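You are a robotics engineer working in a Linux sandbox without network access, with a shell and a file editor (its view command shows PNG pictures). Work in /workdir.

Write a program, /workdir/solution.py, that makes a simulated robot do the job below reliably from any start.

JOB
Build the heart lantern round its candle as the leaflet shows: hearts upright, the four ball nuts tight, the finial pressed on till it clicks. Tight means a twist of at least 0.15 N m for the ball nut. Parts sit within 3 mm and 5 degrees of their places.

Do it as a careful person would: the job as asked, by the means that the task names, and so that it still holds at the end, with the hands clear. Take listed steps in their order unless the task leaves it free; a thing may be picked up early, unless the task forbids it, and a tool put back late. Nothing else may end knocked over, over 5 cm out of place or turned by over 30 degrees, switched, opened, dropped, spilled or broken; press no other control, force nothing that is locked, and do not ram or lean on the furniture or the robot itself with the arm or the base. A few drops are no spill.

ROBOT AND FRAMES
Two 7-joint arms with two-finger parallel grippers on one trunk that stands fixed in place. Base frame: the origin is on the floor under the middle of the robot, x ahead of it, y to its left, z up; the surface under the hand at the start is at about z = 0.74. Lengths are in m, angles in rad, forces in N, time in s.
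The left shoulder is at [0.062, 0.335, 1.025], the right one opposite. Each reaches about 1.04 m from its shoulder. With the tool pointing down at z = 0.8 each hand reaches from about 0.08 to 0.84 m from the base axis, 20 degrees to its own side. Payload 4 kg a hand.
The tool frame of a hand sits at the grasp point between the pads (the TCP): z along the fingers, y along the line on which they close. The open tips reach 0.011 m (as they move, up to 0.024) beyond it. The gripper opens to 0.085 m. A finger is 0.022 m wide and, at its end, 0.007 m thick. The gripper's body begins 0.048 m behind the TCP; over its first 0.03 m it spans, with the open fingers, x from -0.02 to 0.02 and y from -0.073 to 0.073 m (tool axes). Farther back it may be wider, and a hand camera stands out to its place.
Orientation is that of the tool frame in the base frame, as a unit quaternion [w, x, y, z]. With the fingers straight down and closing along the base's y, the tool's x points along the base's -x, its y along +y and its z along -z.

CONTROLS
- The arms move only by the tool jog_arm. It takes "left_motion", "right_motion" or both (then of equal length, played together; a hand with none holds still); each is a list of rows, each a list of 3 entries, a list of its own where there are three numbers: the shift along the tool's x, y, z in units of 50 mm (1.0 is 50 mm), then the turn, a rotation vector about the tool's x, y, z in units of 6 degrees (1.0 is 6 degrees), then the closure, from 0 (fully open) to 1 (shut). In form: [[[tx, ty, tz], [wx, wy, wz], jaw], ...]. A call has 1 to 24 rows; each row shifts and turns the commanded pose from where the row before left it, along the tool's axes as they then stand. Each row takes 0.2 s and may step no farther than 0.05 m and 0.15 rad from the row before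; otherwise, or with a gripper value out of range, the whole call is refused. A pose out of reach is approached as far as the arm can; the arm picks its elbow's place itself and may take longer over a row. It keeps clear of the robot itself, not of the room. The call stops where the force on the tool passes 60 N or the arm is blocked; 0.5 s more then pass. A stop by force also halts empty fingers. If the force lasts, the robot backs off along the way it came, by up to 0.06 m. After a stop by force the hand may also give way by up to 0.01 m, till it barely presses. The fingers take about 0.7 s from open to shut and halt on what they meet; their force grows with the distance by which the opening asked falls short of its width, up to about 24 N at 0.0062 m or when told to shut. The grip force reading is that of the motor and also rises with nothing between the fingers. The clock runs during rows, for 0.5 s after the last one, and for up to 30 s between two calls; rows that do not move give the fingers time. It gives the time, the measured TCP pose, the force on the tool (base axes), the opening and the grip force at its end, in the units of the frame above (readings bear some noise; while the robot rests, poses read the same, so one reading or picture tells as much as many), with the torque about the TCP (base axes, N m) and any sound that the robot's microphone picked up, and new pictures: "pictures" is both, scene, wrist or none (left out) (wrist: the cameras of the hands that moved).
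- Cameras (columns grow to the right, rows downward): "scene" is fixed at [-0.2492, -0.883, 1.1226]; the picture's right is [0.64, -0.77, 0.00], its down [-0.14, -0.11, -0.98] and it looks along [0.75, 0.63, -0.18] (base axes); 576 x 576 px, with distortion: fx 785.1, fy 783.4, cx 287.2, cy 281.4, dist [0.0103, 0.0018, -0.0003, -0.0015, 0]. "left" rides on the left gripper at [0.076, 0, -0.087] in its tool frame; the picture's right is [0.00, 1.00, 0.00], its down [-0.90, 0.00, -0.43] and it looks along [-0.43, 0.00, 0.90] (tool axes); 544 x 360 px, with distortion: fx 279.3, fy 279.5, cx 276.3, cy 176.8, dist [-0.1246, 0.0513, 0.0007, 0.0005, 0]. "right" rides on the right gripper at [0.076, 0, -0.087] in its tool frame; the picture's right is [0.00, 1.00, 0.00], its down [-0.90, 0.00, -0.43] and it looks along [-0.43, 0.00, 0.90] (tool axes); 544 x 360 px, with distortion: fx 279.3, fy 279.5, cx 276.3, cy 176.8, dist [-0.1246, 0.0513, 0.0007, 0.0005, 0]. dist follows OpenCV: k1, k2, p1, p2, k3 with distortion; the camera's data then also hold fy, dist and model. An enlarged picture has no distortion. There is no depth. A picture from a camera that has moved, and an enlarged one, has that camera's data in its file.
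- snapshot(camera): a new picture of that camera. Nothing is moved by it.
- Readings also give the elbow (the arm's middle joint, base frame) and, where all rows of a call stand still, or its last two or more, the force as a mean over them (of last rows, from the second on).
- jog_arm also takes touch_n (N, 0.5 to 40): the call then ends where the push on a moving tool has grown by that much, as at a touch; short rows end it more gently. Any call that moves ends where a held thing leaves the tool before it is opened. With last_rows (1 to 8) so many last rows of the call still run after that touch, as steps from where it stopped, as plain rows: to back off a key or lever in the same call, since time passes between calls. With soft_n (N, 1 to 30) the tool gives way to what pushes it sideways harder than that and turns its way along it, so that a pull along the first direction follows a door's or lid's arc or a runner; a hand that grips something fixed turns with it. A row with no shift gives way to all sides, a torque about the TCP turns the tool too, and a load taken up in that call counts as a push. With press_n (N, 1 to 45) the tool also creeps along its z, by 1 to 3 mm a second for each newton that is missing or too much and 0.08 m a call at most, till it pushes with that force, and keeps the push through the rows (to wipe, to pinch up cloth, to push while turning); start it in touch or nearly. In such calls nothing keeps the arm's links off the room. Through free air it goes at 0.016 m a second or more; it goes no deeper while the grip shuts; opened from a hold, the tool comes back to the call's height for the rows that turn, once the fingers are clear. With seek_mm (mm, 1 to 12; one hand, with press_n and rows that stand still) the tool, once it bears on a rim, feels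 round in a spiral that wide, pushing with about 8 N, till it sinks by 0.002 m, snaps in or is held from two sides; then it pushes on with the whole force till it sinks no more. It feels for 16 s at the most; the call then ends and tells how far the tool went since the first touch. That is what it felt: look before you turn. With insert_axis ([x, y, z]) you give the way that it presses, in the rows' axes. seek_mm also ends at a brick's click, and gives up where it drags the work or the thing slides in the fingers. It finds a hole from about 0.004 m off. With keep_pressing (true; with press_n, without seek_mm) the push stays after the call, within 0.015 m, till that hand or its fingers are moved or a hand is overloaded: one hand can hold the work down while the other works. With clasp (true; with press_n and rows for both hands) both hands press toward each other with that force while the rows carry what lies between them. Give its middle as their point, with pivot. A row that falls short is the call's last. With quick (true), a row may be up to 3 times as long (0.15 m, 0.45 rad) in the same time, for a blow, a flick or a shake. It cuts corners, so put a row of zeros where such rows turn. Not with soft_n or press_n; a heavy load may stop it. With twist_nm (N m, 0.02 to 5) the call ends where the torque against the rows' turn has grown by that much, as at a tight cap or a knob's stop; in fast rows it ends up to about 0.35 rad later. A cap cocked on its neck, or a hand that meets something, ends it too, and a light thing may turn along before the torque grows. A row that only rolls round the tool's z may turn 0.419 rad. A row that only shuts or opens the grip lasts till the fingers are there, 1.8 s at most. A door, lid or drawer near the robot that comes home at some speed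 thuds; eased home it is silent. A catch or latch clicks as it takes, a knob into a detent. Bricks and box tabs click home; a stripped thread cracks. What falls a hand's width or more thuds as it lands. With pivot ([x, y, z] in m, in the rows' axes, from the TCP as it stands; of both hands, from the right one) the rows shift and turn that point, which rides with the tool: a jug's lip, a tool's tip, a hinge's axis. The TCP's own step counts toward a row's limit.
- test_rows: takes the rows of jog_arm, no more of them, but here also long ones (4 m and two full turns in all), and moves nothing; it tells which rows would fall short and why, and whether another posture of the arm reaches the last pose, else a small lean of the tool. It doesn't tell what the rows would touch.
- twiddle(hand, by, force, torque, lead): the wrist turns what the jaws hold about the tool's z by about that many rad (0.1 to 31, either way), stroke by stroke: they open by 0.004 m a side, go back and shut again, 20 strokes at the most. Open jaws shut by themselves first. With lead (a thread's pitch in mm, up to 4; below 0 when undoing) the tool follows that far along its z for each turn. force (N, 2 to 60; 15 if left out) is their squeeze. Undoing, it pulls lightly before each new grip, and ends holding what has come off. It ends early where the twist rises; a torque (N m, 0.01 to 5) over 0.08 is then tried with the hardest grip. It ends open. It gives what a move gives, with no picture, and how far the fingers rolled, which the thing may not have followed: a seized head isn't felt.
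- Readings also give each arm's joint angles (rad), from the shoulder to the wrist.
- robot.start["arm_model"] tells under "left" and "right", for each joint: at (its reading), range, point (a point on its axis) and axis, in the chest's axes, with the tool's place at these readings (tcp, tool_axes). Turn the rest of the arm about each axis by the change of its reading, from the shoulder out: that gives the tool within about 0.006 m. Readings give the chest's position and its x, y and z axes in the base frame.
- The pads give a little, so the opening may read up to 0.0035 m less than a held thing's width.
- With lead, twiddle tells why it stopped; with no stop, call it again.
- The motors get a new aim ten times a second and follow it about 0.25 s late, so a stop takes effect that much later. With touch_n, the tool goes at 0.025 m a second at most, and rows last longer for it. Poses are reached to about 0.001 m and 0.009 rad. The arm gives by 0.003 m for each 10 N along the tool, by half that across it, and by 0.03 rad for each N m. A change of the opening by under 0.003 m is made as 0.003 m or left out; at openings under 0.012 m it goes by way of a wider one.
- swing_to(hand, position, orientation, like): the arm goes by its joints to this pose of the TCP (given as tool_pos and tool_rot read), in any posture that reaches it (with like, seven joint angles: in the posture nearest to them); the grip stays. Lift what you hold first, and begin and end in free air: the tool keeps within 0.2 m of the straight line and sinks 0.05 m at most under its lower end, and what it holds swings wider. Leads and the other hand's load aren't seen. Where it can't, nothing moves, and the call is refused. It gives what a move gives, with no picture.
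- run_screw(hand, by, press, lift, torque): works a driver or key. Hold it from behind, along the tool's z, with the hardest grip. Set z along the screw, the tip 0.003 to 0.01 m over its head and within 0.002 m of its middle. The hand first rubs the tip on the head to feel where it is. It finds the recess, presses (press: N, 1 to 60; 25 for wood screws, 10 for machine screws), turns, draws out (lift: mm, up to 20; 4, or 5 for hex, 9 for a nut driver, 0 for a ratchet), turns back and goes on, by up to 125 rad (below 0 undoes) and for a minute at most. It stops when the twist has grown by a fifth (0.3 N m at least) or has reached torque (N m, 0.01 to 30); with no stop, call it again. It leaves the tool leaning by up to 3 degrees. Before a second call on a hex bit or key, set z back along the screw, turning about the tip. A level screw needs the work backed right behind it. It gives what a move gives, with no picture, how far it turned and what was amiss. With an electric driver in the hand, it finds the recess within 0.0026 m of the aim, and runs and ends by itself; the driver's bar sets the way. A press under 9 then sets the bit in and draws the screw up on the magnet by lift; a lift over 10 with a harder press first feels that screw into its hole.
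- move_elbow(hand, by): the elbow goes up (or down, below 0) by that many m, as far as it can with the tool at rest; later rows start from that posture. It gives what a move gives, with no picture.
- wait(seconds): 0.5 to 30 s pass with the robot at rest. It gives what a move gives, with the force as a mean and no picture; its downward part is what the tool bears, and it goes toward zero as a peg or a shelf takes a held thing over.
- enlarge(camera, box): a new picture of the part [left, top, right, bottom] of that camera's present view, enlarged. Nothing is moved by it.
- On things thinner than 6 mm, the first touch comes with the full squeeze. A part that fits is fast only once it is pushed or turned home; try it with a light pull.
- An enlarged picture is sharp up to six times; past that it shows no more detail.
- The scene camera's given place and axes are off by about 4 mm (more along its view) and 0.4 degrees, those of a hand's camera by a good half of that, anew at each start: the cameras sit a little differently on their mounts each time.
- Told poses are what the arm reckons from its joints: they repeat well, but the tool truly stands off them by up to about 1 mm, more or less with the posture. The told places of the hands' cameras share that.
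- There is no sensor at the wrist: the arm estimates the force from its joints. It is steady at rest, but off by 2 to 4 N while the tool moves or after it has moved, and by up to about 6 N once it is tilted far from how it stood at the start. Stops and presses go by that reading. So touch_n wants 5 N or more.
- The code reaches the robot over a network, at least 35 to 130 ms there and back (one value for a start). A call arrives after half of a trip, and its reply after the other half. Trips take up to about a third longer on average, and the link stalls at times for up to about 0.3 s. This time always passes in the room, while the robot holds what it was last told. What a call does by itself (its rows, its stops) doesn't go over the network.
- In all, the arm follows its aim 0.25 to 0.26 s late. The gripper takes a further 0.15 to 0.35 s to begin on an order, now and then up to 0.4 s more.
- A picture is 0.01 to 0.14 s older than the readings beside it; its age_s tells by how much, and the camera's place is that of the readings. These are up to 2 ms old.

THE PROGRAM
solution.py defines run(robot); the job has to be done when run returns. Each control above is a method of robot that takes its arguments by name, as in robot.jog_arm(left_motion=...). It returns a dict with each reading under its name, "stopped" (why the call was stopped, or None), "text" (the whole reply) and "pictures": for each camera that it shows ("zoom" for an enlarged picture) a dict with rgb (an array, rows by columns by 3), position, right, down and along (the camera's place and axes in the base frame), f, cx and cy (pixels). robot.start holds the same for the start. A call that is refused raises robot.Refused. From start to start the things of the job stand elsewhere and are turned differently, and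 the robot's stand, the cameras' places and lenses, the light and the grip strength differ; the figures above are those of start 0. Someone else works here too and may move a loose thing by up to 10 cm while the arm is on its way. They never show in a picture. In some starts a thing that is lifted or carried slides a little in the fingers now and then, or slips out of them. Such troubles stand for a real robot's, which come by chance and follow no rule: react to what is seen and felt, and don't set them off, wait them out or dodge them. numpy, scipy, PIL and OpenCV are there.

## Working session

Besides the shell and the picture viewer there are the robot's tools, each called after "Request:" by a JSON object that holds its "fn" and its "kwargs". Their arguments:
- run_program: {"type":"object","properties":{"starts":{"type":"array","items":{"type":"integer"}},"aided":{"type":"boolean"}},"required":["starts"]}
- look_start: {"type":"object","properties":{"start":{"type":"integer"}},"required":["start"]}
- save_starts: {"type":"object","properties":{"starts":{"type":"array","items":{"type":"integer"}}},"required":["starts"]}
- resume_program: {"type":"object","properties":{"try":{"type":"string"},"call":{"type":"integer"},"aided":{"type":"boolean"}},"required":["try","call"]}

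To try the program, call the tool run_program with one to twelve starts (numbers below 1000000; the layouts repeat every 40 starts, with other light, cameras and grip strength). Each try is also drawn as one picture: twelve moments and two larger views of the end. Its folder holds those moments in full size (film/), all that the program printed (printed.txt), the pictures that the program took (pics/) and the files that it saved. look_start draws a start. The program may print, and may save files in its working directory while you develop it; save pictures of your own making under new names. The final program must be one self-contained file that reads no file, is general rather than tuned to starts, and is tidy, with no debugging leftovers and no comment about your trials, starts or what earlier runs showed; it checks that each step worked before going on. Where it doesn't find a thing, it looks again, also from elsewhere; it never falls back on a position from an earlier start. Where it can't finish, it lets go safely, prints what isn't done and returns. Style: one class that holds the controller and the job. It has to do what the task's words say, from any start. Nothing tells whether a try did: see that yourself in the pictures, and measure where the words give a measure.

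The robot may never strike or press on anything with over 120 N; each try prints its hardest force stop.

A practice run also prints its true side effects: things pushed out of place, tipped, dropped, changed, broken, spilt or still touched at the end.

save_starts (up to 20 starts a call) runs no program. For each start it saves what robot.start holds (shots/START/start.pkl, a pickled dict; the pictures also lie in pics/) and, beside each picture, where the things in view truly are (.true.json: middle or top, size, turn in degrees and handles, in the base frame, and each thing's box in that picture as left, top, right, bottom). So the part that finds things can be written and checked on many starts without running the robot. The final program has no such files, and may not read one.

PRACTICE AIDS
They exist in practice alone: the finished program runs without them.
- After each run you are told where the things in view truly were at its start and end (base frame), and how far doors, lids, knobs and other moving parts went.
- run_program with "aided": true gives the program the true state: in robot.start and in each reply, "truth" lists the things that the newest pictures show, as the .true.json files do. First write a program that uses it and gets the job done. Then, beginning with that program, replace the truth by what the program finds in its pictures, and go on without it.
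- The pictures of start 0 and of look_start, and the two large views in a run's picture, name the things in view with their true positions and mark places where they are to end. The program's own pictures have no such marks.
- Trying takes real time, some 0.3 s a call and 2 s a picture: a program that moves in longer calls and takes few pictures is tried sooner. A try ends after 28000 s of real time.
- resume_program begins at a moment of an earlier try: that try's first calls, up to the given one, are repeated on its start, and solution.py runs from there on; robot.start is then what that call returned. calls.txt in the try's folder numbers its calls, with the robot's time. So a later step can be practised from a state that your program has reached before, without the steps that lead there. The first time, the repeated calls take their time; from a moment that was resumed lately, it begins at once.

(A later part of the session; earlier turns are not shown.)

```bash
cd /workdir && cat src/40_vision.py src/50_find.py
```

```text
    # ------------------------------------------------------------ pictures

    def view_of(self, hand, picture):
        axes = np.column_stack([picture["right"], picture["down"], picture["along"]])
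        told = frame(picture["position"], Rotation.from_matrix(axes).as_matrix())
        return SimpleNamespace(
            hand=hand, rgb=np.asarray(picture["rgb"], np.float32), told=told, eye=told @ self.mount[hand],
            tool=told @ inverse(CAMERA), width=self.width(hand), layers={},
            focus=np.array([picture["f"], picture.get("fy", picture["f"])]),
            middle=np.array([picture["cx"], picture["cy"]]), bend=np.array(picture.get("dist", [0] * 5)))

    def heed(self, view):
        """A picture tells the tool's place more finely than the readings; the aim is drawn toward it."""
        hand = view.hand
        self.seen[hand] = view.tool
        self.bias[hand] = view.tool[:3, 3] - self.reading[hand + "_tool_pos"]
        shift, spin = gap(self.aim[hand], view.tool)
        self.aim[hand] = blend(self.aim[hand], view.tool, 1 if shift > 1.5 * MM or spin > DEG else 0.3)
        return view

    def look(self, hand):
        return self.heed(self.view_of(hand, self.call("snapshot", camera=hand)["pictures"][hand]))

    def look_at(self, hand, points, margin=0.006):
        """A picture of the hand's camera, enlarged round the points."""
        whole = self.view_of(hand, self.robot.start["pictures"][hand])
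        eye = self.tool(hand) @ CAMERA @ self.mount[hand]
        size = np.array(whole.rgb.shape[1::-1])
        around = np.vstack([points + margin * way for way in (*np.eye(3), *-np.eye(3))])
        pixels = np.clip(self.project(whole, around, eye), 0, size)
        half = np.clip((np.ptp(pixels, axis=0) / size).max(), 1 / 6, 1) * size / 2
        middle = np.clip((pixels.min(0) + pixels.max(0)) / 2, half, size - half)
        box = [int(round(value)) for value in (*(middle - half), *(middle + half))]
        return self.heed(self.view_of(hand, self.call("enlarge", camera=hand, box=box)["pictures"]["zoom"]))

    @staticmethod
    def project(view, points, eye=None, bent=True):
        local = apply(inverse(view.eye if eye is None else eye), points)
        x, y = np.moveaxis(np.clip(local[..., :2] / np.maximum(local[..., 2:], MM), -3, 3), -1, 0)
        k1, k2, p1, p2, k3 = view.bend * bent
        r2 = x * x + y * y
        gain = 1 + r2 * (k1 + r2 * (k2 + r2 * k3))
        return np.stack([x * gain + 2 * p1 * x * y + p2 * (r2 + 2 * x * x),
                         y * gain + 2 * p2 * x * y + p1 * (r2 + 2 * y * y)], -1) * view.focus + view.middle

    @staticmethod
    def layers(view, colour):
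        if colour not in view.layers:
            view.layers[colour] = [cv2.GaussianBlur(view.rgb @ np.float32(mix), (0, 0), 0.9)
                                   for mix in COLOURS[colour]]
        return view.layers[colour]

    def visible(self, view, points, covers=()):
        """Which points are in the picture, behind neither the fingers nor the given solids."""
        pixels, size = self.project(view, points), np.array(view.rgb.shape[1::-1])
        seen = ((pixels > 3) & (pixels < size - 4)).all(-1)
        for solid in hand_solids(view.width)[6:] + hand_solids(view.width)[:1]:
            seen[seen] = ~shadowed(view.eye[:3, 3], points[seen], view.tool, solid, 1.5 * MM)
        for pose, solid in covers:
            seen[seen] = ~shadowed(view.eye[:3, 3], points[seen], pose, solid, 0.7 * MM)
        return seen

    # ------------------------------------------------------------ fitting outlines to pictures

    def contour(self, view, clouds, pose, covers, spacing):
        """The points of an outline that are in view, their pixels, and the outline's direction in the picture."""
        clouds = [apply(pose, cloud) for cloud in clouds]
        points, tangents = trace(clouds, [self.project(view, cloud, bent=False) for cloud in clouds], spacing)
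        seen = slice(None) if covers is None else self.visible(view, points, covers)
        pixels = self.project(view, points[seen])
        along = self.project(view, (points + tangents)[seen]) - pixels
        return points[seen], pixels, along / np.maximum(np.linalg.norm(along, axis=1), 1e-9)[:, None]

    def edges(self, view, outlines, pose, reach, covers):
        """Looks across the outlines for edges: rows of point, normal, pixel found, scale, strength."""
        rows = [np.zeros((0, 9))]
        for clouds, colour, sense in outlines:
            points, pixels, along = self.contour(view, clouds, pose, covers, 5)
            if not len(points):
                continue
            normals = along[:, ::-1] * [1, -1]
            scale = apply(inverse(view.eye), points)[:, 2] / view.focus[0]
            extent = np.ceil(max(reach / np.median(scale), 2.5))
            steps = np.arange(-extent - 1.5, extent + 1.6, 0.5)
            across = pixels[:, None] + steps[:, None] * normals[:, None]
            profile = np.array([
                sum(map_coordinates(layer, (across + k * along[:, None]).T[::-1], order=1, mode="nearest").T
                    for k in (-1.5, 0, 1.5)) / 3 for layer in self.layers(view, colour)])
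            slope, steps = profile[..., :-4] - profile[..., 4:], steps[2:-2]
            slope = (slope * sense if sense else abs(slope)).max(0)
            peaks = (slope[:, 1:-1] >= slope[:, :-2]) & (slope[:, 1:-1] > slope[:, 2:])
            liking = peaks * np.sqrt(np.maximum(slope[:, 1:-1], 0)) * np.exp(-(steps[1:-1] / extent) ** 2)
            best, row = liking.argmax(1) + 1, np.arange(len(points))
            low, top, high = (slope[row, best + k] for k in (-1, 0, 1))
            offset = steps[best] + 0.25 * np.clip((low - high) / np.minimum(low - 2 * top + high, -1e-6), -1, 1)
            rows.append(np.column_stack([apply(inverse(pose), points), normals, pixels + offset[:, None] * normals,
                                         scale, top * (liking.max(1) > 0)]))
        return np.vstack(rows)

    def fit(self, views, outlines, pose, play, pivot=None, reach=0.004, covers=(), calibrate=False):
        """Fits outlines to pictures. play is how far (mm, degrees) the pose may be off along and about
        the pivot's axes. Gives the pose and the share of the outline in view that was found."""
        pivot = frame(pose[:3, 3]) if pivot is None else pivot
        play = np.r_[play, [2.5, 2.5, 2.5, 0.3, 0.3, 0.3] if calibrate else [0] * 6] * np.repeat([MM, DEG] * 2, 3)
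        free, relative = play > 0, inverse(pivot) @ pose

        def unpack(values):
            change = np.zeros(12)
            change[free] = values * play[free]
            return pivot @ frame(change[:3], turn(change[3:6])) @ relative, frame(change[6:9], turn(change[9:]))

        def misses(values, found):
            trial, mount = unpack(values)
            return np.concatenate([
                ((self.project(view, apply(trial, rows[:, :3]), view.told @ mount if calibrate else None)
                  - rows[:, 5:7]) * rows[:, 3:5]).sum(1) * rows[:, 7] for view, rows in zip(views, found)])

        def cost(values, found, slop):
            miss = misses(values, found) / slop
            return np.r_[np.sign(miss) * np.sqrt(np.log1p(miss ** 2) * 40 * len(views) / len(miss)), values]

        values = np.zeros(free.sum())
        for extent in np.geomspace(reach, 0.8 * MM, 5):
            rows = [self.edges(view, outlines, pose, extent, covers) for view in views]
            found = [part[part[:, 8] > 5] for part in rows]
            if sum(map(len, found)) < 8:
                return pose, 0.0
            values = least_squares(cost, values, args=(found, extent / 3), max_nfev=12).x
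            pose, mount = unpack(values)
            if calibrate:
                self.mount[views[0].hand] = mount
                for view in views:
                    view.eye = view.told @ mount
        tolerance = np.maximum(0.5 * MM, 0.8 * np.concatenate([part[:, 7] for part in found]))
        return pose, np.sum(abs(misses(values, found)) < tolerance) / sum(map(len, rows))

    def edge_maps(self, view, colour, sense, shrink):
        """For each of 16 directions, where the shrunk picture has an edge that runs that way."""
        slope = steepest([cv2.resize(layer, None, fx=shrink, fy=shrink, interpolation=cv2.INTER_AREA).T
                          for layer in self.layers(view, colour)]).T
        ridge = np.maximum(abs(slope) - 0.8 * cv2.GaussianBlur(abs(slope), (0, 0), 2.5), 0)
        facing = np.sin(np.angle(slope) - np.arange(16)[:, None, None] * np.pi / 8)
        maps = ridge ** 2 / (ridge ** 2 + 2.5) * np.maximum(facing * sense if sense else abs(facing), 0) ** 8
        return np.array([np.pad(cv2.dilate(layer, np.ones((3, 3))) + 0.2 * layer, 1) / 1.2 for layer in np.float32(maps)])

    def match(self, views, outlines, poses, shifts, cell, covers=None):
        """How much of the outlines lies within a cell of an edge, in enlarged pictures: for each pose and shift."""
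        shifts = np.broadcast_to(np.float32(shifts), (len(poses), *np.shape(shifts)[-2:]))
        scores, weights = np.zeros(shifts.shape[:2]), np.full((len(poses), 1), 1e-9)
        for view in views:
            pixel = np.linalg.norm(view.eye[:3, 3] - poses[0][:3, 3]) / view.focus[0]
            shrink = min(1.5 * pixel / cell, 1)
            lens = np.array([[view.focus[0], 0, view.middle[0] + 0.5], [0, view.focus[1], view.middle[1] + 0.5],
                             [0, 0, 1]]) * [[shrink], [shrink], [1]] @ view.eye[:3, :3].T
            maps = {kind: self.edge_maps(view, *kind, shrink) for kind in {outline[1:] for outline in outlines}}
            for (k, pose), (clouds, *kind) in product(enumerate(poses), outlines):
                points, _, along = self.contour(view, clouds, pose, covers, max(2.5 * cell / pixel, 6))
                way = np.rint(np.arctan2(along[:, 1], along[:, 0]) * 8 / np.pi).astype(int) % 16
                x, y, z = np.float32(lens @ (points - view.eye[:3, 3]).T)[:, None] + np.float32(
                    lens @ shifts[k].T)[..., None]
                layers = maps[tuple(kind)]
                found = layers[way, np.int32(np.clip(y / z + 1, 0, layers.shape[1] - 1)),
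                               np.int32(np.clip(x / z + 1, 0, layers.shape[2] - 1))]
                scores[k] += found.sum(1) / np.sqrt(len(points) + 1)
                weights[k] += len(points) / np.sqrt(len(points) + 1)
        return scores / weights

    def search(self, views, outlines, stance, yaws, low, high, covers=(), cell=0.002):
        """Tries outlines, posed as in stance and turned by each yaw, all over a level area.
        Gives the places, how well each matches, and the best yaw for each."""
        outlines = [([apply(stance, cloud) for cloud in clouds], *rest) for clouds, *rest in outlines
                    if rest[0] == outlines[0][1]]
        traces = [trace(clouds, [cloud[:, :2] / cell for cloud in clouds], 1) for clouds, _, _ in outlines]
        size = int(max(np.hypot(*points[:, :2].T).max() for points, _ in traces) / cell) + 2
        xs, ys = (np.arange(a - size * cell, b + size * cell, cell) for a, b in zip(low, high))
        grid = np.stack(np.meshgrid(xs, ys, [traces[0][0][:, 2].mean()], indexing="ij"), -1)[:, :, 0]
        _, colour, sense = outlines[0]
        field, weight = 0, 0
        for view in views:
            pixels = np.float32(self.project(view, grid))
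            seen = cv2.resize(np.float32(self.visible(view, grid[::3, ::3], covers)), grid.shape[1::-1])
            slope = steepest([cv2.GaussianBlur(cv2.remap(layer, pixels, None, cv2.INTER_LINEAR,
                                                         borderMode=cv2.BORDER_REPLICATE), (0, 0), 0.9)
                              for layer in self.layers(view, colour)])
            field = field + seen * abs(slope) / (abs(slope) + 4) * np.exp(1j * np.angle(slope) * (1 if sense else 2))
            weight = weight + seen
        field = field / np.maximum(weight, 1)
        scores = []
        for yaw in yaws:
            kernel = np.zeros((2 * size + 1,) * 2, complex)
            for (points, tangents), (_, _, sense) in zip(traces, outlines):
                place = (points[:, 0] + 1j * points[:, 1]) * np.exp(1j * yaw) / cell + size * (1 + 1j)
                inward = np.exp(1j * (np.arctan2(tangents[:, 1], tangents[:, 0]) + yaw + np.pi / 2))
                np.add.at(kernel, (np.rint(place.real).astype(int), np.rint(place.imag).astype(int)),
                          inward * sense if sense else inward ** 2)
            kernel /= sum(len(points) for points, _ in traces)
            scores.append(sum(cv2.matchTemplate(np.float32(part(field)), np.float32(part(kernel)), cv2.TM_CCORR)
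                              for part in (np.real, np.imag)))
        return grid[size:-size, size:-size, :2], np.max(scores, 0), np.array(yaws)[np.argmax(scores, 0)]

    # ------------------------------------------------------------ finding things

    def all(self, *kinds):
        return [thing for thing in self.things if thing.kind in kinds]

    def one(self, kind):
        return self.all(kind)[0]

    def add(self, kind, seat, on=None):
        """Lists a thing; its seat is its pose on what it stands on, or in the room."""
        pose = on.pose @ seat if on else seat
        self.things.append(SimpleNamespace(kind=kind, pose=pose, seat=seat, on=on, grip=None,
                                           built=False, lost=False))

    def put(self, thing, pose):
        """Notes where a thing is, and with it all that stands on it."""
        thing.pose = pose
        for other in self.things:
            if other.on is thing:
                other.pose = pose @ other.seat

    def surface(self, places):
        """The height of the table, a rack, or the lantern's base or roof under these places."""
        height = np.full(np.shape(places)[:-1], TABLE)
        for thing in self.all("post rack", "panel rack", "base", "roof"):
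            if thing.kind.endswith("rack") or thing.built and not thing.lost:
                half = SOLIDS[thing.kind][0][1]
                local = (np.asarray(places)[..., :2] - thing.pose[:2, 3]) @ thing.pose[:2, :2]
                height[(abs(local) < half[:2]).all(-1)] = thing.pose[2, 3] + 2 * half[2]
        return height

    def find(self, kind, views, low, high, count=1):
        """The poses of up to so many things of a kind that rest in an area."""
        stance, yaws = STANCES.get(kind, frame()), np.array(YAWS.get(kind, [0])) * DEG
        others, rows = self.obstacles(), []
        area = np.stack(np.meshgrid(*np.linspace(low, high, 60).T), -1)
        for level in np.unique(self.surface(area)):
            part = area[self.surface(area) == level]
            places, scores, best = self.search(views, OUTLINES[kind], raised(stance, level), yaws,
                                               part.min(0) - 0.015, part.max(0) + 0.015, others)
            good = (scores > MATCH.get(kind, 0.5)) & (self.surface(places) == level)
            rows.append(np.column_stack([places[good], np.full(good.sum(), level), best[good], scores[good]]))
        rows, poses = np.vstack(rows), []
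        while len(poses) < count:
            for pose, solid in others:
                rows = rows[distance(rows[:, :3] + 0.008 * UP, pose, solid) > 0.003]
            if not len(rows):
                break
            best = rows[rows[:, 4].argmax()]
            poses.append(frame(best[:3], yaw=best[3]) @ stance)
            others = [(poses[-1], solid) for solid in SOLIDS.get(kind, [])]
        return poses

    def hover(self, hand, x, y):
        """Goes high over the table, with the camera straight down."""
        self.travel(hand, downward([x, y, 1.11], np.pi, -25.5 * DEG))

    def sweep(self, attempt):
        """Pictures of the whole table, from other places with each attempt."""
        x, shift = ((0.56, 0), (0.48, -0.07), (0.62, -0.04))[attempt]
        views = []
        for hand, ys in (("right", (-0.36, -0.14)), ("left", (0.44, 0.25, 0.06))):
            self.use(hand)
            for y in ys:
                self.hover(hand, x, y + shift)
                views.append(self.look(hand))
        return views

    def survey(self):
        """Finds the table's edge, the racks, the leaflet and all parts, and sets up the cameras."""
        views = []
        for attempt in range(3):
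            views += self.sweep(attempt)
            missing = self.take_stock(views)
            if not missing:
                break
        else:
            raise Trouble(f"the {missing} wasn't found")
        for hand in HANDS:
            self.calibrate(hand)
        for view in views:
            view.eye = view.told @ self.mount[view.hand]
        for rack in self.all("post rack", "panel rack"):
            self.put(rack, self.fit(views, OUTLINES[rack.kind], rack.pose, (5, 5, 0, 0, 0, 2), reach=0.007,
                                    covers=self.obstacles([rack]))[0])

    def take_stock(self, views):
        """Lists the things in these pictures; gives the first kind that is missing."""
        self.things, self.fixtures = [], []
        edge = self.find("table", views, (0.2, -0.02), (0.55, 0.02))
        if not edge:
            return "table"
        self.front = edge[0][0, 3]
        for kind, low, high in (("panel rack", (self.front + 0.12, -0.6), (0.8, -0.15)),
                                ("post rack", (self.front + 0.12, 0.05), (0.8, 0.55)),
                                ("leaflet", (0.66, -0.35), (0.95, 0.35))):
            poses = self.find(kind, views, low, high)
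            if not poses:
                return kind
            self.add(kind, poses[0])
        for y in (-0.087, -0.029, 0.029, 0.087):
            self.add("post", frame([0.1, y, 0.003], yaw=np.pi / 2), self.one("post rack"))
        for x, y, colour in ((0.0675, -0.064, "red"), (0.0675, 0.064, "pink"),
                             (0.1225, 0.064, "red"), (0.1225, -0.064, "pink")):
            self.add(colour + " panel", frame([x, y, 0.003], yaw=-np.pi / 2), self.one("panel rack"))
        for kind, count in (("roof", 1), ("base", 1), ("cup", 1), ("candle", 1), ("finial", 1), ("nut", 4)):
            poses = self.find(kind, views, (self.front, -0.55), (0.9, 0.65), count)
            if len(poses) < count:
                return kind
            for pose in poses:
                self.add(kind, pose)
        self.wall = max(0.54, self.one("post rack").pose[1, 3] + 0.28)
        self.fixtures = [(frame([self.front, 0, TABLE]), block((0, 900), (-900, 900), (-50, 0))),
                         (frame([0, self.wall, TABLE]), block((0, 1200), (0, 200), (0, 900)))]
        return None

    def calibrate(self, hand):
        """Finds how the camera sits on the hand, from views of the base from several sides."""
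        base = self.one("base")
        self.use(hand)
        for _ in range(3):
            views = []
            for yaw, pitch, shift in ((180, -25, (0.07, 0.03)), (100, 0, (0.02, 0.04)), (180, 0, (0.03, -0.04)),
                                      (260, 0, (0.02, -0.04))):
                pose = downward(base.pose[:3, 3] + 0.2 * UP, yaw * DEG, pitch * DEG) @ frame([-shift[0], shift[1], 0])
                while self.slack(hand, pose) < 0:
                    pose[:2, 3] -= 0.02 * self.stretch(hand, pose)[:2]
                self.travel(hand, pose)
                views.append(self.look_at(hand, apply(base.pose, square(80, 18))))
            pose, share = self.fit(views, OUTLINES["base"], base.pose, (5, 5, 0, 0, 0, 3), reach=0.007,
                                   covers=self.obstacles([base]), calibrate=True)
            if share > 0.78:
                base.pose = pose
                return
            self.mount[hand] = np.eye(4)
            self.recover(base)
            self.use(hand)
        raise Trouble(f"the {hand} camera couldn't be set up")

    def locate(self, views, kind, pose, yaws, shifts, cell, covers=None):
        """Which of a pose's turns and shifts matches the pictures best: (score, pose)."""
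        poses = [frame(pose[:3, 3], turn(yaw * DEG * UP) @ pose[:3, :3]) for yaw in yaws]
        scores = self.match(views, OUTLINES[kind], poses, shifts, cell, covers)
        liking = scores - 0.002 / cell * np.linalg.norm(shifts, axis=1) * (covers is not None)
        k, j = np.unravel_index(liking.argmax(), scores.shape)
        return scores[k, j], frame(shifts[j]) @ poses[k]

    def spot(self, hand, thing, radius=0.012):
        """Looks closely at a thing where it is thought to be, and notes where it is."""
        outlines, play = OUTLINES[thing.kind], PLAY.get(thing.kind, (3, 3, 0, 0, 0, 2))
        top, held = np.vstack(outlines[0][0]), self.held[hand]
        view = self.look_at(hand, apply(thing.pose, top), radius + 0.005)
        covers = self.obstacles([thing])
        if held:
            covers += [(view.tool @ held.grip, solid) for solid in SOLIDS[held.kind]]
        cell = np.clip(np.ptp(top, axis=0).max() / 44, 0.5 * MM, 1.2 * MM)
        score, pose = self.locate([view], thing.kind, thing.pose, np.unique(np.arange(-3, 4) * play[5]),
                                  lattice(*[span(radius, cell)] * 2, [0]), cell, covers)
        pose, share = self.fit([view], outlines, pose, play, reach=2.5 * cell, covers=covers)
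        if min(score, share) < 0.45:
            thing.lost = True
            raise Trouble(f"the {thing.kind} isn't where it was")
        if thing.on and not (thing.built and thing.kind == "post"):
            change = pose @ inverse(thing.pose) if thing.kind == "roof" else frame((pose - thing.pose)[:3, 3])
            self.put(thing.on, change @ thing.on.pose)
        self.put(thing, pose)

    def landmark(self):
        """The part by which the lantern is found: its base or, once that is on, its roof."""
        return self.one("roof" if self.one("roof").built else "base")

    def guesses(self, hand, thing):
        """Poses at which a lost thing may be: first round about, then all over the table."""
        place, views = thing.pose[:2, 3], []
        if thing.built:
            yield thing.pose
        tall = thing.kind in TALL
        area = corners((-120, 120), (-120, 120), (0, 160 * tall)) + [*place, TABLE]
        for dx, dy in ((-0.05, -0.12), (-0.15, 0), (-0.05, 0.12)):
            self.hover(hand, np.clip(place[0] + dx, 0.42, 0.6), np.clip(place[1] + dy, -0.45, 0.44))
            views.append(self.look_at(hand, area))
        if tall:
            places = lattice(*[span(0.12, 0.003)] * 2, [0]) + [*place, 0]
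            places[:, 2] = self.surface(places)
            places = np.unique(np.vstack([places, np.minimum(places, [9, 9, TABLE + 0.003])]), axis=0)
            for pose, solid in self.obstacles():
                places = places[distance(places + 0.05 * UP, pose, solid) > 0.002]
            upright = frame([*place, TABLE], yaw=yaw_of(thing.pose))
            yield self.locate(views, thing.kind, upright, TALL[thing.kind], places - upright[:3, 3], 0.003)[1]
        yield from self.find(thing.kind, views, place - 0.14, place + 0.14)
        for attempt in range(3):
            yield from self.find(thing.kind, self.sweep(attempt), (self.front, -0.55), (0.9, 0.65))

    def confirm(self, hand, kind, pose):
        """Looks closely from two sides at where a thing may stand; gives its pose, or None."""
        cloud, views = apply(pose, skin(kind)), []
        self.use(hand)
        for dy in (-0.06, 0.06):
            self.travel(hand, downward([pose[0, 3] - 0.04, min(pose[1, 3] + dy, 0.46),
                                        max(cloud[:, 2].max() + 0.11, 0.96)], np.pi))
            views.append(self.look_at(hand, cloud, 0.012))
        play, covers = np.array(PLAY.get(kind, (3, 3, 0, 0, 0, 2))), self.obstacles()
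        yaws = np.add.outer(np.arange(-3, 4) * play[5], (0, 90, 180, 270) if kind == "post" else 0)
        score, pose = self.locate(views, kind, pose, np.unique(yaws),
                                  lattice(*[span(0.007, MM)] * 2, span(0.012, 2 * MM)), MM, covers)
        pose, share = self.fit(views, OUTLINES[kind], pose, play + (0, 0, 3, 0, 0, 0), reach=0.003, covers=covers)
        return pose if min(score, share) > 0.5 else None

    def recover(self, thing):
        """Finds a thing again that isn't where it was."""
        thing.lost = False
        thing = self.landmark() if thing.built else thing
        hand = min(HANDS, key=lambda hand: abs(self.shoulder[hand][1] - thing.pose[1, 3]) + bool(self.held[hand]))
        thing.lost = True
        self.use(hand)
        for guess in self.guesses(hand, thing):
            pose = self.confirm(hand, thing.kind, guess)
            if pose is not None:
                if thing.built and thing.on:
                    self.put(thing.on, pose @ inverse(thing.seat))
                else:
                    thing.on = None
                    self.put(thing, pose)
                thing.lost = False
                return
        raise Stuck(f"the {thing.kind} wasn't found again")
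```

```bash
cd /workdir && cat src/60_handle.py src/70_job.py
```

```text
    # ------------------------------------------------------------ taking and putting

    def holds(self, thing):
        """The tool poses, in the thing's frame, with which it may be taken."""
        level = frame(rotation=thing.pose[:3, :3].T)
        if thing.kind == "base":
            return [frame(yaw=side) @ downward([0, 0.0486, 0.028], yaw) for side in QUARTERS for yaw in (0, np.pi)]
        if thing.kind.endswith("panel"):
            return [frame(0.015 * UP, turn([lean * DEG, 0, 0])) @ downward(height * UP, yaw)
                    for height in (0.1, 0.107) for yaw in (0, np.pi) for lean in sorted(range(-8, 9), key=abs)]
        if thing.kind == "nut":
            height = 0.009 if tilt_of(thing.pose) < 10 * DEG else 0.011
            return [level @ pinch(height, 0.024, yaw, lean * DEG) for yaw in ALL_ROUND for lean in range(0, -31, -6)]
        if thing.kind == "finial":
            return [frame(middle * UP) @ level @ pinch(0.007, width, yaw_of(thing.pose) + yaw + flip, lean * DEG)
                    for middle, width, yaw in ((0, 0.035, np.pi / 2), (-0.0156, 0.047, 0))
                    for flip in (0, np.pi) for lean in range(30, -31, -6)]
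        height, yaws, leans = {"cup": (0.037, ALL_ROUND, (0, -6, -12)), "candle": (0.066, ALL_ROUND, (0, -6, -12, -18)),
                               "post": (0.14, QUARTERS, (0, -3, -6, -9)), "roof": (0.038, QUARTERS, (0,))}[thing.kind]
        return [downward([0, 0, height], yaw, lean * DEG) for yaw in yaws for lean in leans]

    def cramp(self, thing, pose, hold):
        """How short of room the open hand is on its way to a hold on a thing at this pose."""
        body, tool = self.body(opening(thing.kind, hold)), pose @ hold
        room = self.clearance([backed(tool, way) for way in (0.008, 0.03, 0.06)], body, [thing], 0.008)
        touching = room < MM or self.clearance([raised(tool, MM)], body, [thing], 0.003) < 0.002
        return np.inf if touching else 60 * (0.008 - room)

    def plan(self, hand, thing, goals, holds=None):
        """The best way to take a thing so that it can be put at one of the goals: (merit, hold, goal)."""
        best = (-np.inf, None, None)
        for hold in holds or self.holds(thing):
            pose, grip = thing.pose @ hold, settled(thing.kind, hold)
            if not (self.reaches(hand, pose) and self.reaches(hand, self.lifted(thing, pose))):
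                continue
            merit = -self.strain(hand, pose) - 2 * (np.pi - tilt_of(pose)) - 30 * girth(thing.kind, hold)
            if merit < best[0]:
                continue
            merit -= self.cramp(thing, thing.pose, hold)
            for strain, k in sorted((self.strain(hand, goal @ grip), k) for k, goal in enumerate(goals)
                                    if self.reaches(hand, raised(goal @ grip, 0.02))):
                if merit - strain > best[0] and (total := merit - strain - self.cramp(thing, goals[k], grip)) > best[0]:
                    best = (total, hold, goals[k])
        return best

    @staticmethod
    def lifted(thing, pose):
        """The tool pose at which a thing is free of what it stood in."""
        if thing.kind.endswith("panel"):
            return backed(pose, 0.03)
        return raised(pose, 0.016 if thing.kind == "post" else 0.012)

    def settle(self, hand, pose):
        if gap(self.aim[hand], pose)[0] < 0.006 and gap(self.aim[hand], pose)[1] < 5 * DEG:
            self.move(hand, pose, rest=1)
        else:
            self.travel(hand, pose)

    def feel(self, hand, goal, force=8.0):
        """Moves straight toward the goal till something is touched; gives the distance left."""
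        self.move(hand, goal, step=0.005, touch_n=force)
        return np.linalg.norm(self.tool(hand)[:3, 3] - goal[:3, 3])

    def grasp(self, hand, thing, goals, holds=None):
        """Finds the thing, comes down on it and shuts the fingers; gives the goal that suits the grip."""
        holds = holds or self.holds(thing)
        for _ in range(4):
            _, hold, goal = self.plan(hand, thing, goals, holds)
            if hold is None:
                raise Trouble(f"there is no room or reach to take the {thing.kind}")
            width, spread, before = girth(thing.kind, hold), opening(thing.kind, hold), thing.pose
            over = -apply(inverse(hold), skin(thing.kind))[:, 2].min()
            self.jaw[hand] = 1 - spread / OPENING
            aside = frame([0, 0.03 * thing.kind.endswith("panel"), 0])
            self.settle(hand, backed(thing.pose @ hold, max(over + 0.035, 0.06)) @ aside)
            self.spot(hand, thing)
            if apart(before, thing.pose) > 0.005:
                continue
            pose = thing.pose @ hold
            self.follow(hand, [self.leaned(hand, backed(pose, max(over + way, 0.025))) for way in (0.034, 0.028)])
            if self.feel(hand, pose) < 0.003 and abs(self.set_jaw(hand, 0) - width + 0.0015) < 0.003:
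                thing.grip = inverse(settled(thing.kind, inverse(thing.pose) @ self.tool(hand)))
                self.held[hand] = thing
                return goal
            self.release(hand, spread)
            holds = [other for other in holds if gap(other, hold)[1] > 20 * DEG] or holds
        raise Trouble(f"the {thing.kind} couldn't be taken")

    def release(self, hand, spread=None):
        """Opens the fingers and draws the hand back."""
        self.set_jaw(hand, spread or opening(self.held[hand].kind, inverse(self.held[hand].grip)))
        self.held[hand] = None
        self.follow(hand, [self.leaned(hand, backed(self.aim[hand], way)) for way in np.linspace(0.01, 0.05, 4)])

    def take(self, hand, thing, goals, holds=None):
        """Grasps a thing and draws it from where it stands; gives the goal that suits the grip."""
        self.use(hand)
        goal = self.grasp(hand, thing, goals, holds)
        thing.on = None
        self.move(hand, self.lifted(thing, self.aim[hand]), step=0.006)
        return goal

    def carry(self, hand, pose):
        """Brings the held thing to a pose."""
        self.settle(hand, pose @ inverse(self.held[hand].grip))

    def sight(self, hand):
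        """How the held thing lies in the fingers, in which it may have slid or swung: (grip, share seen)."""
        thing, cell = self.held[hand], 0.6 * MM
        outlines = PANEL_ENDS[np.sign(thing.grip[0, 0])] if thing.kind.endswith("panel") else OUTLINES[thing.kind]
        cloud = np.vstack([cloud for clouds, _, _ in outlines for cloud in clouds])
        view, covers = self.look_at(hand, apply(self.tool(hand) @ thing.grip, cloud), 0.012), self.obstacles()
        swing, shift, sink = SLIDES.get(thing.kind, (9, 2.4, 20))
        swings = span(swing * DEG, 1.2 * DEG)
        poses = [view.tool @ frame(rotation=turn([0, angle, 0])) @ thing.grip for angle in swings]
        aside, down = lattice(span(shift * MM, cell), np.arange(-5, sink * MM / cell) * cell).T
        shifts = np.outer(aside, view.tool[:3, 0]) - np.outer(down, UP)
        scores = (self.match([view], outlines, poses, shifts, cell, covers)
                  - np.outer(abs(swings), 0.7 + 300 * abs(down) * (sink < 30)) - 15 * abs(aside) - 50 * abs(down) / sink)
        k, j = np.unravel_index(scores.argmax(), scores.shape)
        play = (shift, 0.7, 2, *np.multiply((0.7, 2, 0.7), swing > 0))
        still, slid = (self.fit([view], outlines, start, play, view.tool, 0.002, covers)
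                       for start in (view.tool @ thing.grip, frame(shifts[j]) @ poses[k]))
        pose, share = still if still[1] > slid[1] - 0.03 else slid
        return inverse(view.tool) @ pose, share

    def inspect(self, hand):
        """Notes how the held thing lies in the fingers; gives its pose."""
        thing = self.held[hand]
        grip, share = self.sight(hand)
        if share < (0.7 if thing.kind.endswith("panel") else 0.4):
            raise Trouble(f"the {thing.kind} isn't seen in the fingers")
        thing.grip = grip
        return self.seen[hand] @ grip

    def set_down(self, hand, goal):
        """Stands the held thing on a surface."""
        thing = self.held[hand]
        self.carry(hand, raised(goal, 0.02))
        self.feel(hand, raised(goal, -0.006) @ inverse(thing.grip), 5)
        thing.pose = goal
        self.release(hand)

    def line_up(self, hand, goal, height):
        """Turns the held thing, so high over the goal, as the goal asks; gives the aim that brings it there."""
        thing = self.held[hand]
        for _ in range(3):
            pose = self.inspect(hand)
            if gap(pose, goal)[1] < 0.7 * DEG:
                break
            self.move(hand, raised(goal, height) @ inverse(thing.grip), step=0.005, rest=1)
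        lever = pose[:3, 3] - (pose @ inverse(thing.grip))[:3, 3]
        return frame(goal[:3, 3] - lever, self.aim[hand][:3, :3])

    def insert(self, hand, seat, depth, force):
        """Pushes the held thing into its seat (a pose in the base's frame), which is so deep."""
        thing, base = self.held[hand], self.one("base")
        for _ in range(4):
            self.carry(hand, raised(base.pose @ seat, depth + 0.012))
            if thing.kind != "roof":
                self.spot(hand, self.landmark())
            home = self.line_up(hand, base.pose @ seat, depth + 0.012)
            self.move(hand, raised(home, depth + 0.004), step=0.005)
            self.feel(hand, raised(home, -0.006), force)
            if self.tool(hand)[2, 3] < home[2, 3] + 0.003:
                self.build_in(thing, seat)
                return
            self.move(hand, raised(home, depth + 0.012), step=0.006)
        raise Trouble(f"the {thing.kind} didn't go into its seat")

    def seated(self, kind, corner):
        """The post or nut at a corner of the lantern."""
        return min((thing for thing in self.all(kind) if thing.built),
                   key=lambda thing: np.linalg.norm(thing.seat[:2, 3] / MM - CORNERS[corner]))

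    def build_in(self, thing, seat):
        thing.on, thing.seat, thing.built = self.one("base"), seat, True
        thing.pose = thing.on.pose @ seat

    # ------------------------------------------------------------ making room

    def choose_site(self):
        """A place between the racks where both hands reach over the whole lantern."""
        racks = [(rack.pose, SOLIDS[rack.kind][0]) for rack in self.all("post rack", "panel rack")]

        def merit(site):
            rim = apply(site, filling(SOLIDS["base"][0]))
            room = min(distance(rim, *rack).min() for rack in racks)
            reach = min(self.slack(hand, downward(apply(site, [0.055, y, 0.29])))
                        for hand, y in (("left", -0.055), ("right", 0.055)))
            return 4 * min(room, 0.02) + min(reach, 0.02) - 0.05 * apart(site, self.one("base").pose)

        return max((frame([x, y, TABLE]) for x in max(self.front + 0.08, 0.49) + np.arange(8) * 0.01
                    for y in np.arange(-12, 13) * 0.01), key=merit)

    def drag_path(self):
        """Poses of the base from where it is to the site."""
        start = self.one("base").pose
        return [frame(start[:3, 3] + part * (self.site - start)[:3, 3], yaw=(1 - part) * yaw_of(start))
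                for part in np.linspace(0, 1, 12)]

    def crowding(self, points):
        """How far points lie inside the room that the base needs on its way and at the site."""
        solid = SOLIDS["base"][0]
        points = np.array(points) * [1, 1, 0] + (TABLE + 0.009) * UP
        way = np.min([distance(points, pose, solid) for pose in self.drag_path()], 0)
        return np.maximum(0.05 - way, 0.075 - distance(points, self.site, solid))

    def free_place(self, thing):
        """A level place within easy reach of the left hand, with room round it."""
        places = np.array([(x, y, 0) for x in np.arange(self.front + 0.06, 0.66, 0.01)
                           for y in np.arange(0.1, 0.44, 0.01)])
        places[:, 2] = self.surface(places)
        level = np.all([self.surface(places + offset) == places[:, 2] for offset in disc(45, count=12)], 0)
        places = places[level & (self.crowding(places) < -0.02)]
        racks = self.all("post rack", "panel rack")
        room = np.min([distance(places + 0.01 * UP, other.pose, solid) for other in self.things
                       if not any(other is one for one in (thing, *racks)) for solid in SOLIDS[other.kind]], 0)
        merit = (np.minimum(room, 0.06) + 0.2 * np.minimum(room, 0.15) + places[:, 2]
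                 - 0.08 * np.linalg.norm(places[:, :2] - [0.54, 0.27], axis=1))
        return frame(places[merit.argmax()])

    def shift(self, thing, goals):
        """Moves a thing to one of the goals, with the hand that suits it."""
        hand = max(HANDS, key=lambda hand: self.plan(hand, thing, goals)[0] + 0.5 * (hand == "left"))
        self.set_down(hand, self.take(hand, thing, goals))

    def put_aside(self, thing):
        place, stance = self.free_place(thing), STANCES.get(thing.kind, frame())
        self.shift(thing, [place @ frame(yaw=yaw) @ stance for yaw in ALL_ROUND[::2]])

    def stage(self, thing, stance, goals, holds):
        """Lays a thing so that the left hand can take it with one of the holds and bring it to a goal."""
        place, here = self.free_place(thing), thing.pose
        poses, merits = [here] + [place @ frame(yaw=yaw) @ stance for yaw in ALL_ROUND], []
        for thing.pose in poses:
            merits.append(self.plan("left", thing, goals, holds)[0])
        thing.pose = here
        if merits[0] < max(merits) - 0.1:
            self.shift(thing, [pose for pose, merit in zip(poses, merits) if merit > max(merits) - 0.03])

    # ------------------------------------------------------------ the steps

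    def place_base(self):
        """Slides the base to the site, with one finger in its recess."""
        base = self.one("base")
        self.site = self.choose_site()
        for thing in self.all("candle") + self.all("cup", "finial", "nut"):
            if self.crowding([thing.pose[:3, 3]])[0] > 0:
                self.put_aside(thing)
        hand = max(HANDS, key=lambda hand: self.plan(hand, base, [self.site])[0])
        self.use(hand)
        self.grasp(hand, base, [self.site])
        self.follow(hand, [pose @ inverse(base.grip) for pose in self.drag_path()])
        pose = self.aim[hand] @ base.grip
        base.pose = frame([*pose[:2, 3], TABLE], yaw=yaw_of(pose))
        self.release(hand)
        self.spot(hand, base)
        if apart(base.pose, self.site) > 0.01 or abs(yaw_of(base.pose)) > 6 * DEG:
            raise Trouble("the base didn't slide to its site")
        base.built = True

    def fit_part(self, hand, thing, seats, depth, force):
        base = self.one("base")
        if self.held[hand] is not thing:
            thing.seat = inverse(base.pose) @ self.take(hand, thing, [base.pose @ seat for seat in seats])
        self.insert(hand, thing.seat, depth, force)
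        self.release(hand)

    def fit_cup(self):
        self.fit_part("left", self.one("cup"), [frame([0, 0, 0.005], yaw=yaw) for yaw in ALL_ROUND[::2]], 0.013, 10)

    def fit_candle(self):
        self.fit_part("left", self.one("candle"), [frame([0, 0, 0.009], yaw=yaw) for yaw in ALL_ROUND[::2]], 0.025, 10)

    def fit_post(self, corner):
        post = next(post for post in self.all("post") if not post.built)
        seat = frame([*np.array(CORNERS[corner]) * MM, 0.006], yaw=QUARTERS[corner])
        self.fit_part("left", post, [seat], 0.012, 15)

    def find_grooves(self, hand, side, seat):
        """Where a panel has to go, from close pictures of the two posts, taken with the panel a little aside."""
        base = self.one("base")
        goal = base.pose @ seat
        aside = 0.035 * np.sign(goal[:3, 1] @ (self.shoulder[hand] - goal[:3, 3]))
        self.carry(hand, goal @ frame([0, aside, 0.182], yaw=2 * DEG))
        self.spot(hand, base)
        ends = []
        for corner, groove in ((side, [0.0065, 0, 0]), ((side + 1) % 4, [0, 0.0065, 0])):
            post = self.seated("post", corner)
            self.spot(hand, post, 0.005)
            ends.append(apply(post.pose, groove))
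        way, yaw = ends[1] - ends[0], yaw_of(goal)
        return frame([*np.mean(ends, 0)[:2], goal[2, 3]], yaw=yaw + wrap(np.arctan2(way[1], way[0]) - yaw, np.pi))

    def enter_grooves(self, hand, goal):
        """Brings the panel's foot between the studs and a little way into the grooves; gives the aim that
        takes it home, or None if it caught on a post."""
        panel = self.held[hand]
        self.move(hand, raised(goal, 0.182) @ inverse(panel.grip), step=0.01, rest=1)
        home = self.line_up(hand, goal, 0.182)
        for _ in range(4):
            self.follow(hand, [raised(home, height) for height in (0.16, 0.15, 0.143, 0.139, 0.136)], rest=1)
            miss = apply(inverse(goal), (self.look(hand).tool @ panel.grip)[:3, 3])
            home = raised(self.aim[hand], -miss[2])
            if abs(miss[0]) < 0.001 and abs(miss[1]) < 0.0005:
                break
            home = frame(goal[:3, :2] @ -miss[:2] * 0.7) @ home
        short = self.feel(hand, raised(home, 0.122), 6)
        grip, share = self.sight(hand)
        if short < 0.0025 and abs((grip - panel.grip)[0, 3]) < 0.006 and share > 0.55:
            return home
        self.move(hand, raised(home, 0.182), step=0.008)
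        return None

    def fit_panel(self, colour, side):
        hand, base = "right", self.one("base")
        panel = next(panel for panel in self.all(colour + " panel") if not panel.built)
        seat = frame(yaw=QUARTERS[side]) @ frame([0, -0.055, 0.018])
        seats = [seat, seat @ frame(yaw=np.pi)] if colour == "red" else [seat]
        if self.held[hand] is not panel:
            panel.seat = inverse(base.pose) @ self.take(hand, panel, [base.pose @ seat for seat in seats])
        for _ in range(4):
            home = self.enter_grooves(hand, self.find_grooves(hand, side, panel.seat))
            if home is None:
                continue
            self.feel(hand, raised(home, -0.009), 10)
            if self.tool(hand)[2, 3] < home[2, 3] + 0.007:
                self.build_in(panel, panel.seat)
                self.release(hand)
                return
            self.move(hand, raised(home, 0.182), step=0.008)
        raise Stuck(f"a {colour} panel didn't go into its grooves")

    def fit_roof(self):
        """The roof hides the lantern from the hand that holds it, so an empty hand looks first."""
        base, hand = self.one("base"), "left" if self.held["right"] else "right"
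        self.use(hand)
        self.travel(hand, downward(apply(base.pose, [0.02, np.copysign(0.08, self.shoulder[hand][1]), 0.2]), np.pi))
        self.spot(hand, base)
        self.use("right")
        self.fit_part("right", self.one("roof"), [frame([0, 0, 0.148])], 0.015, 10)
```

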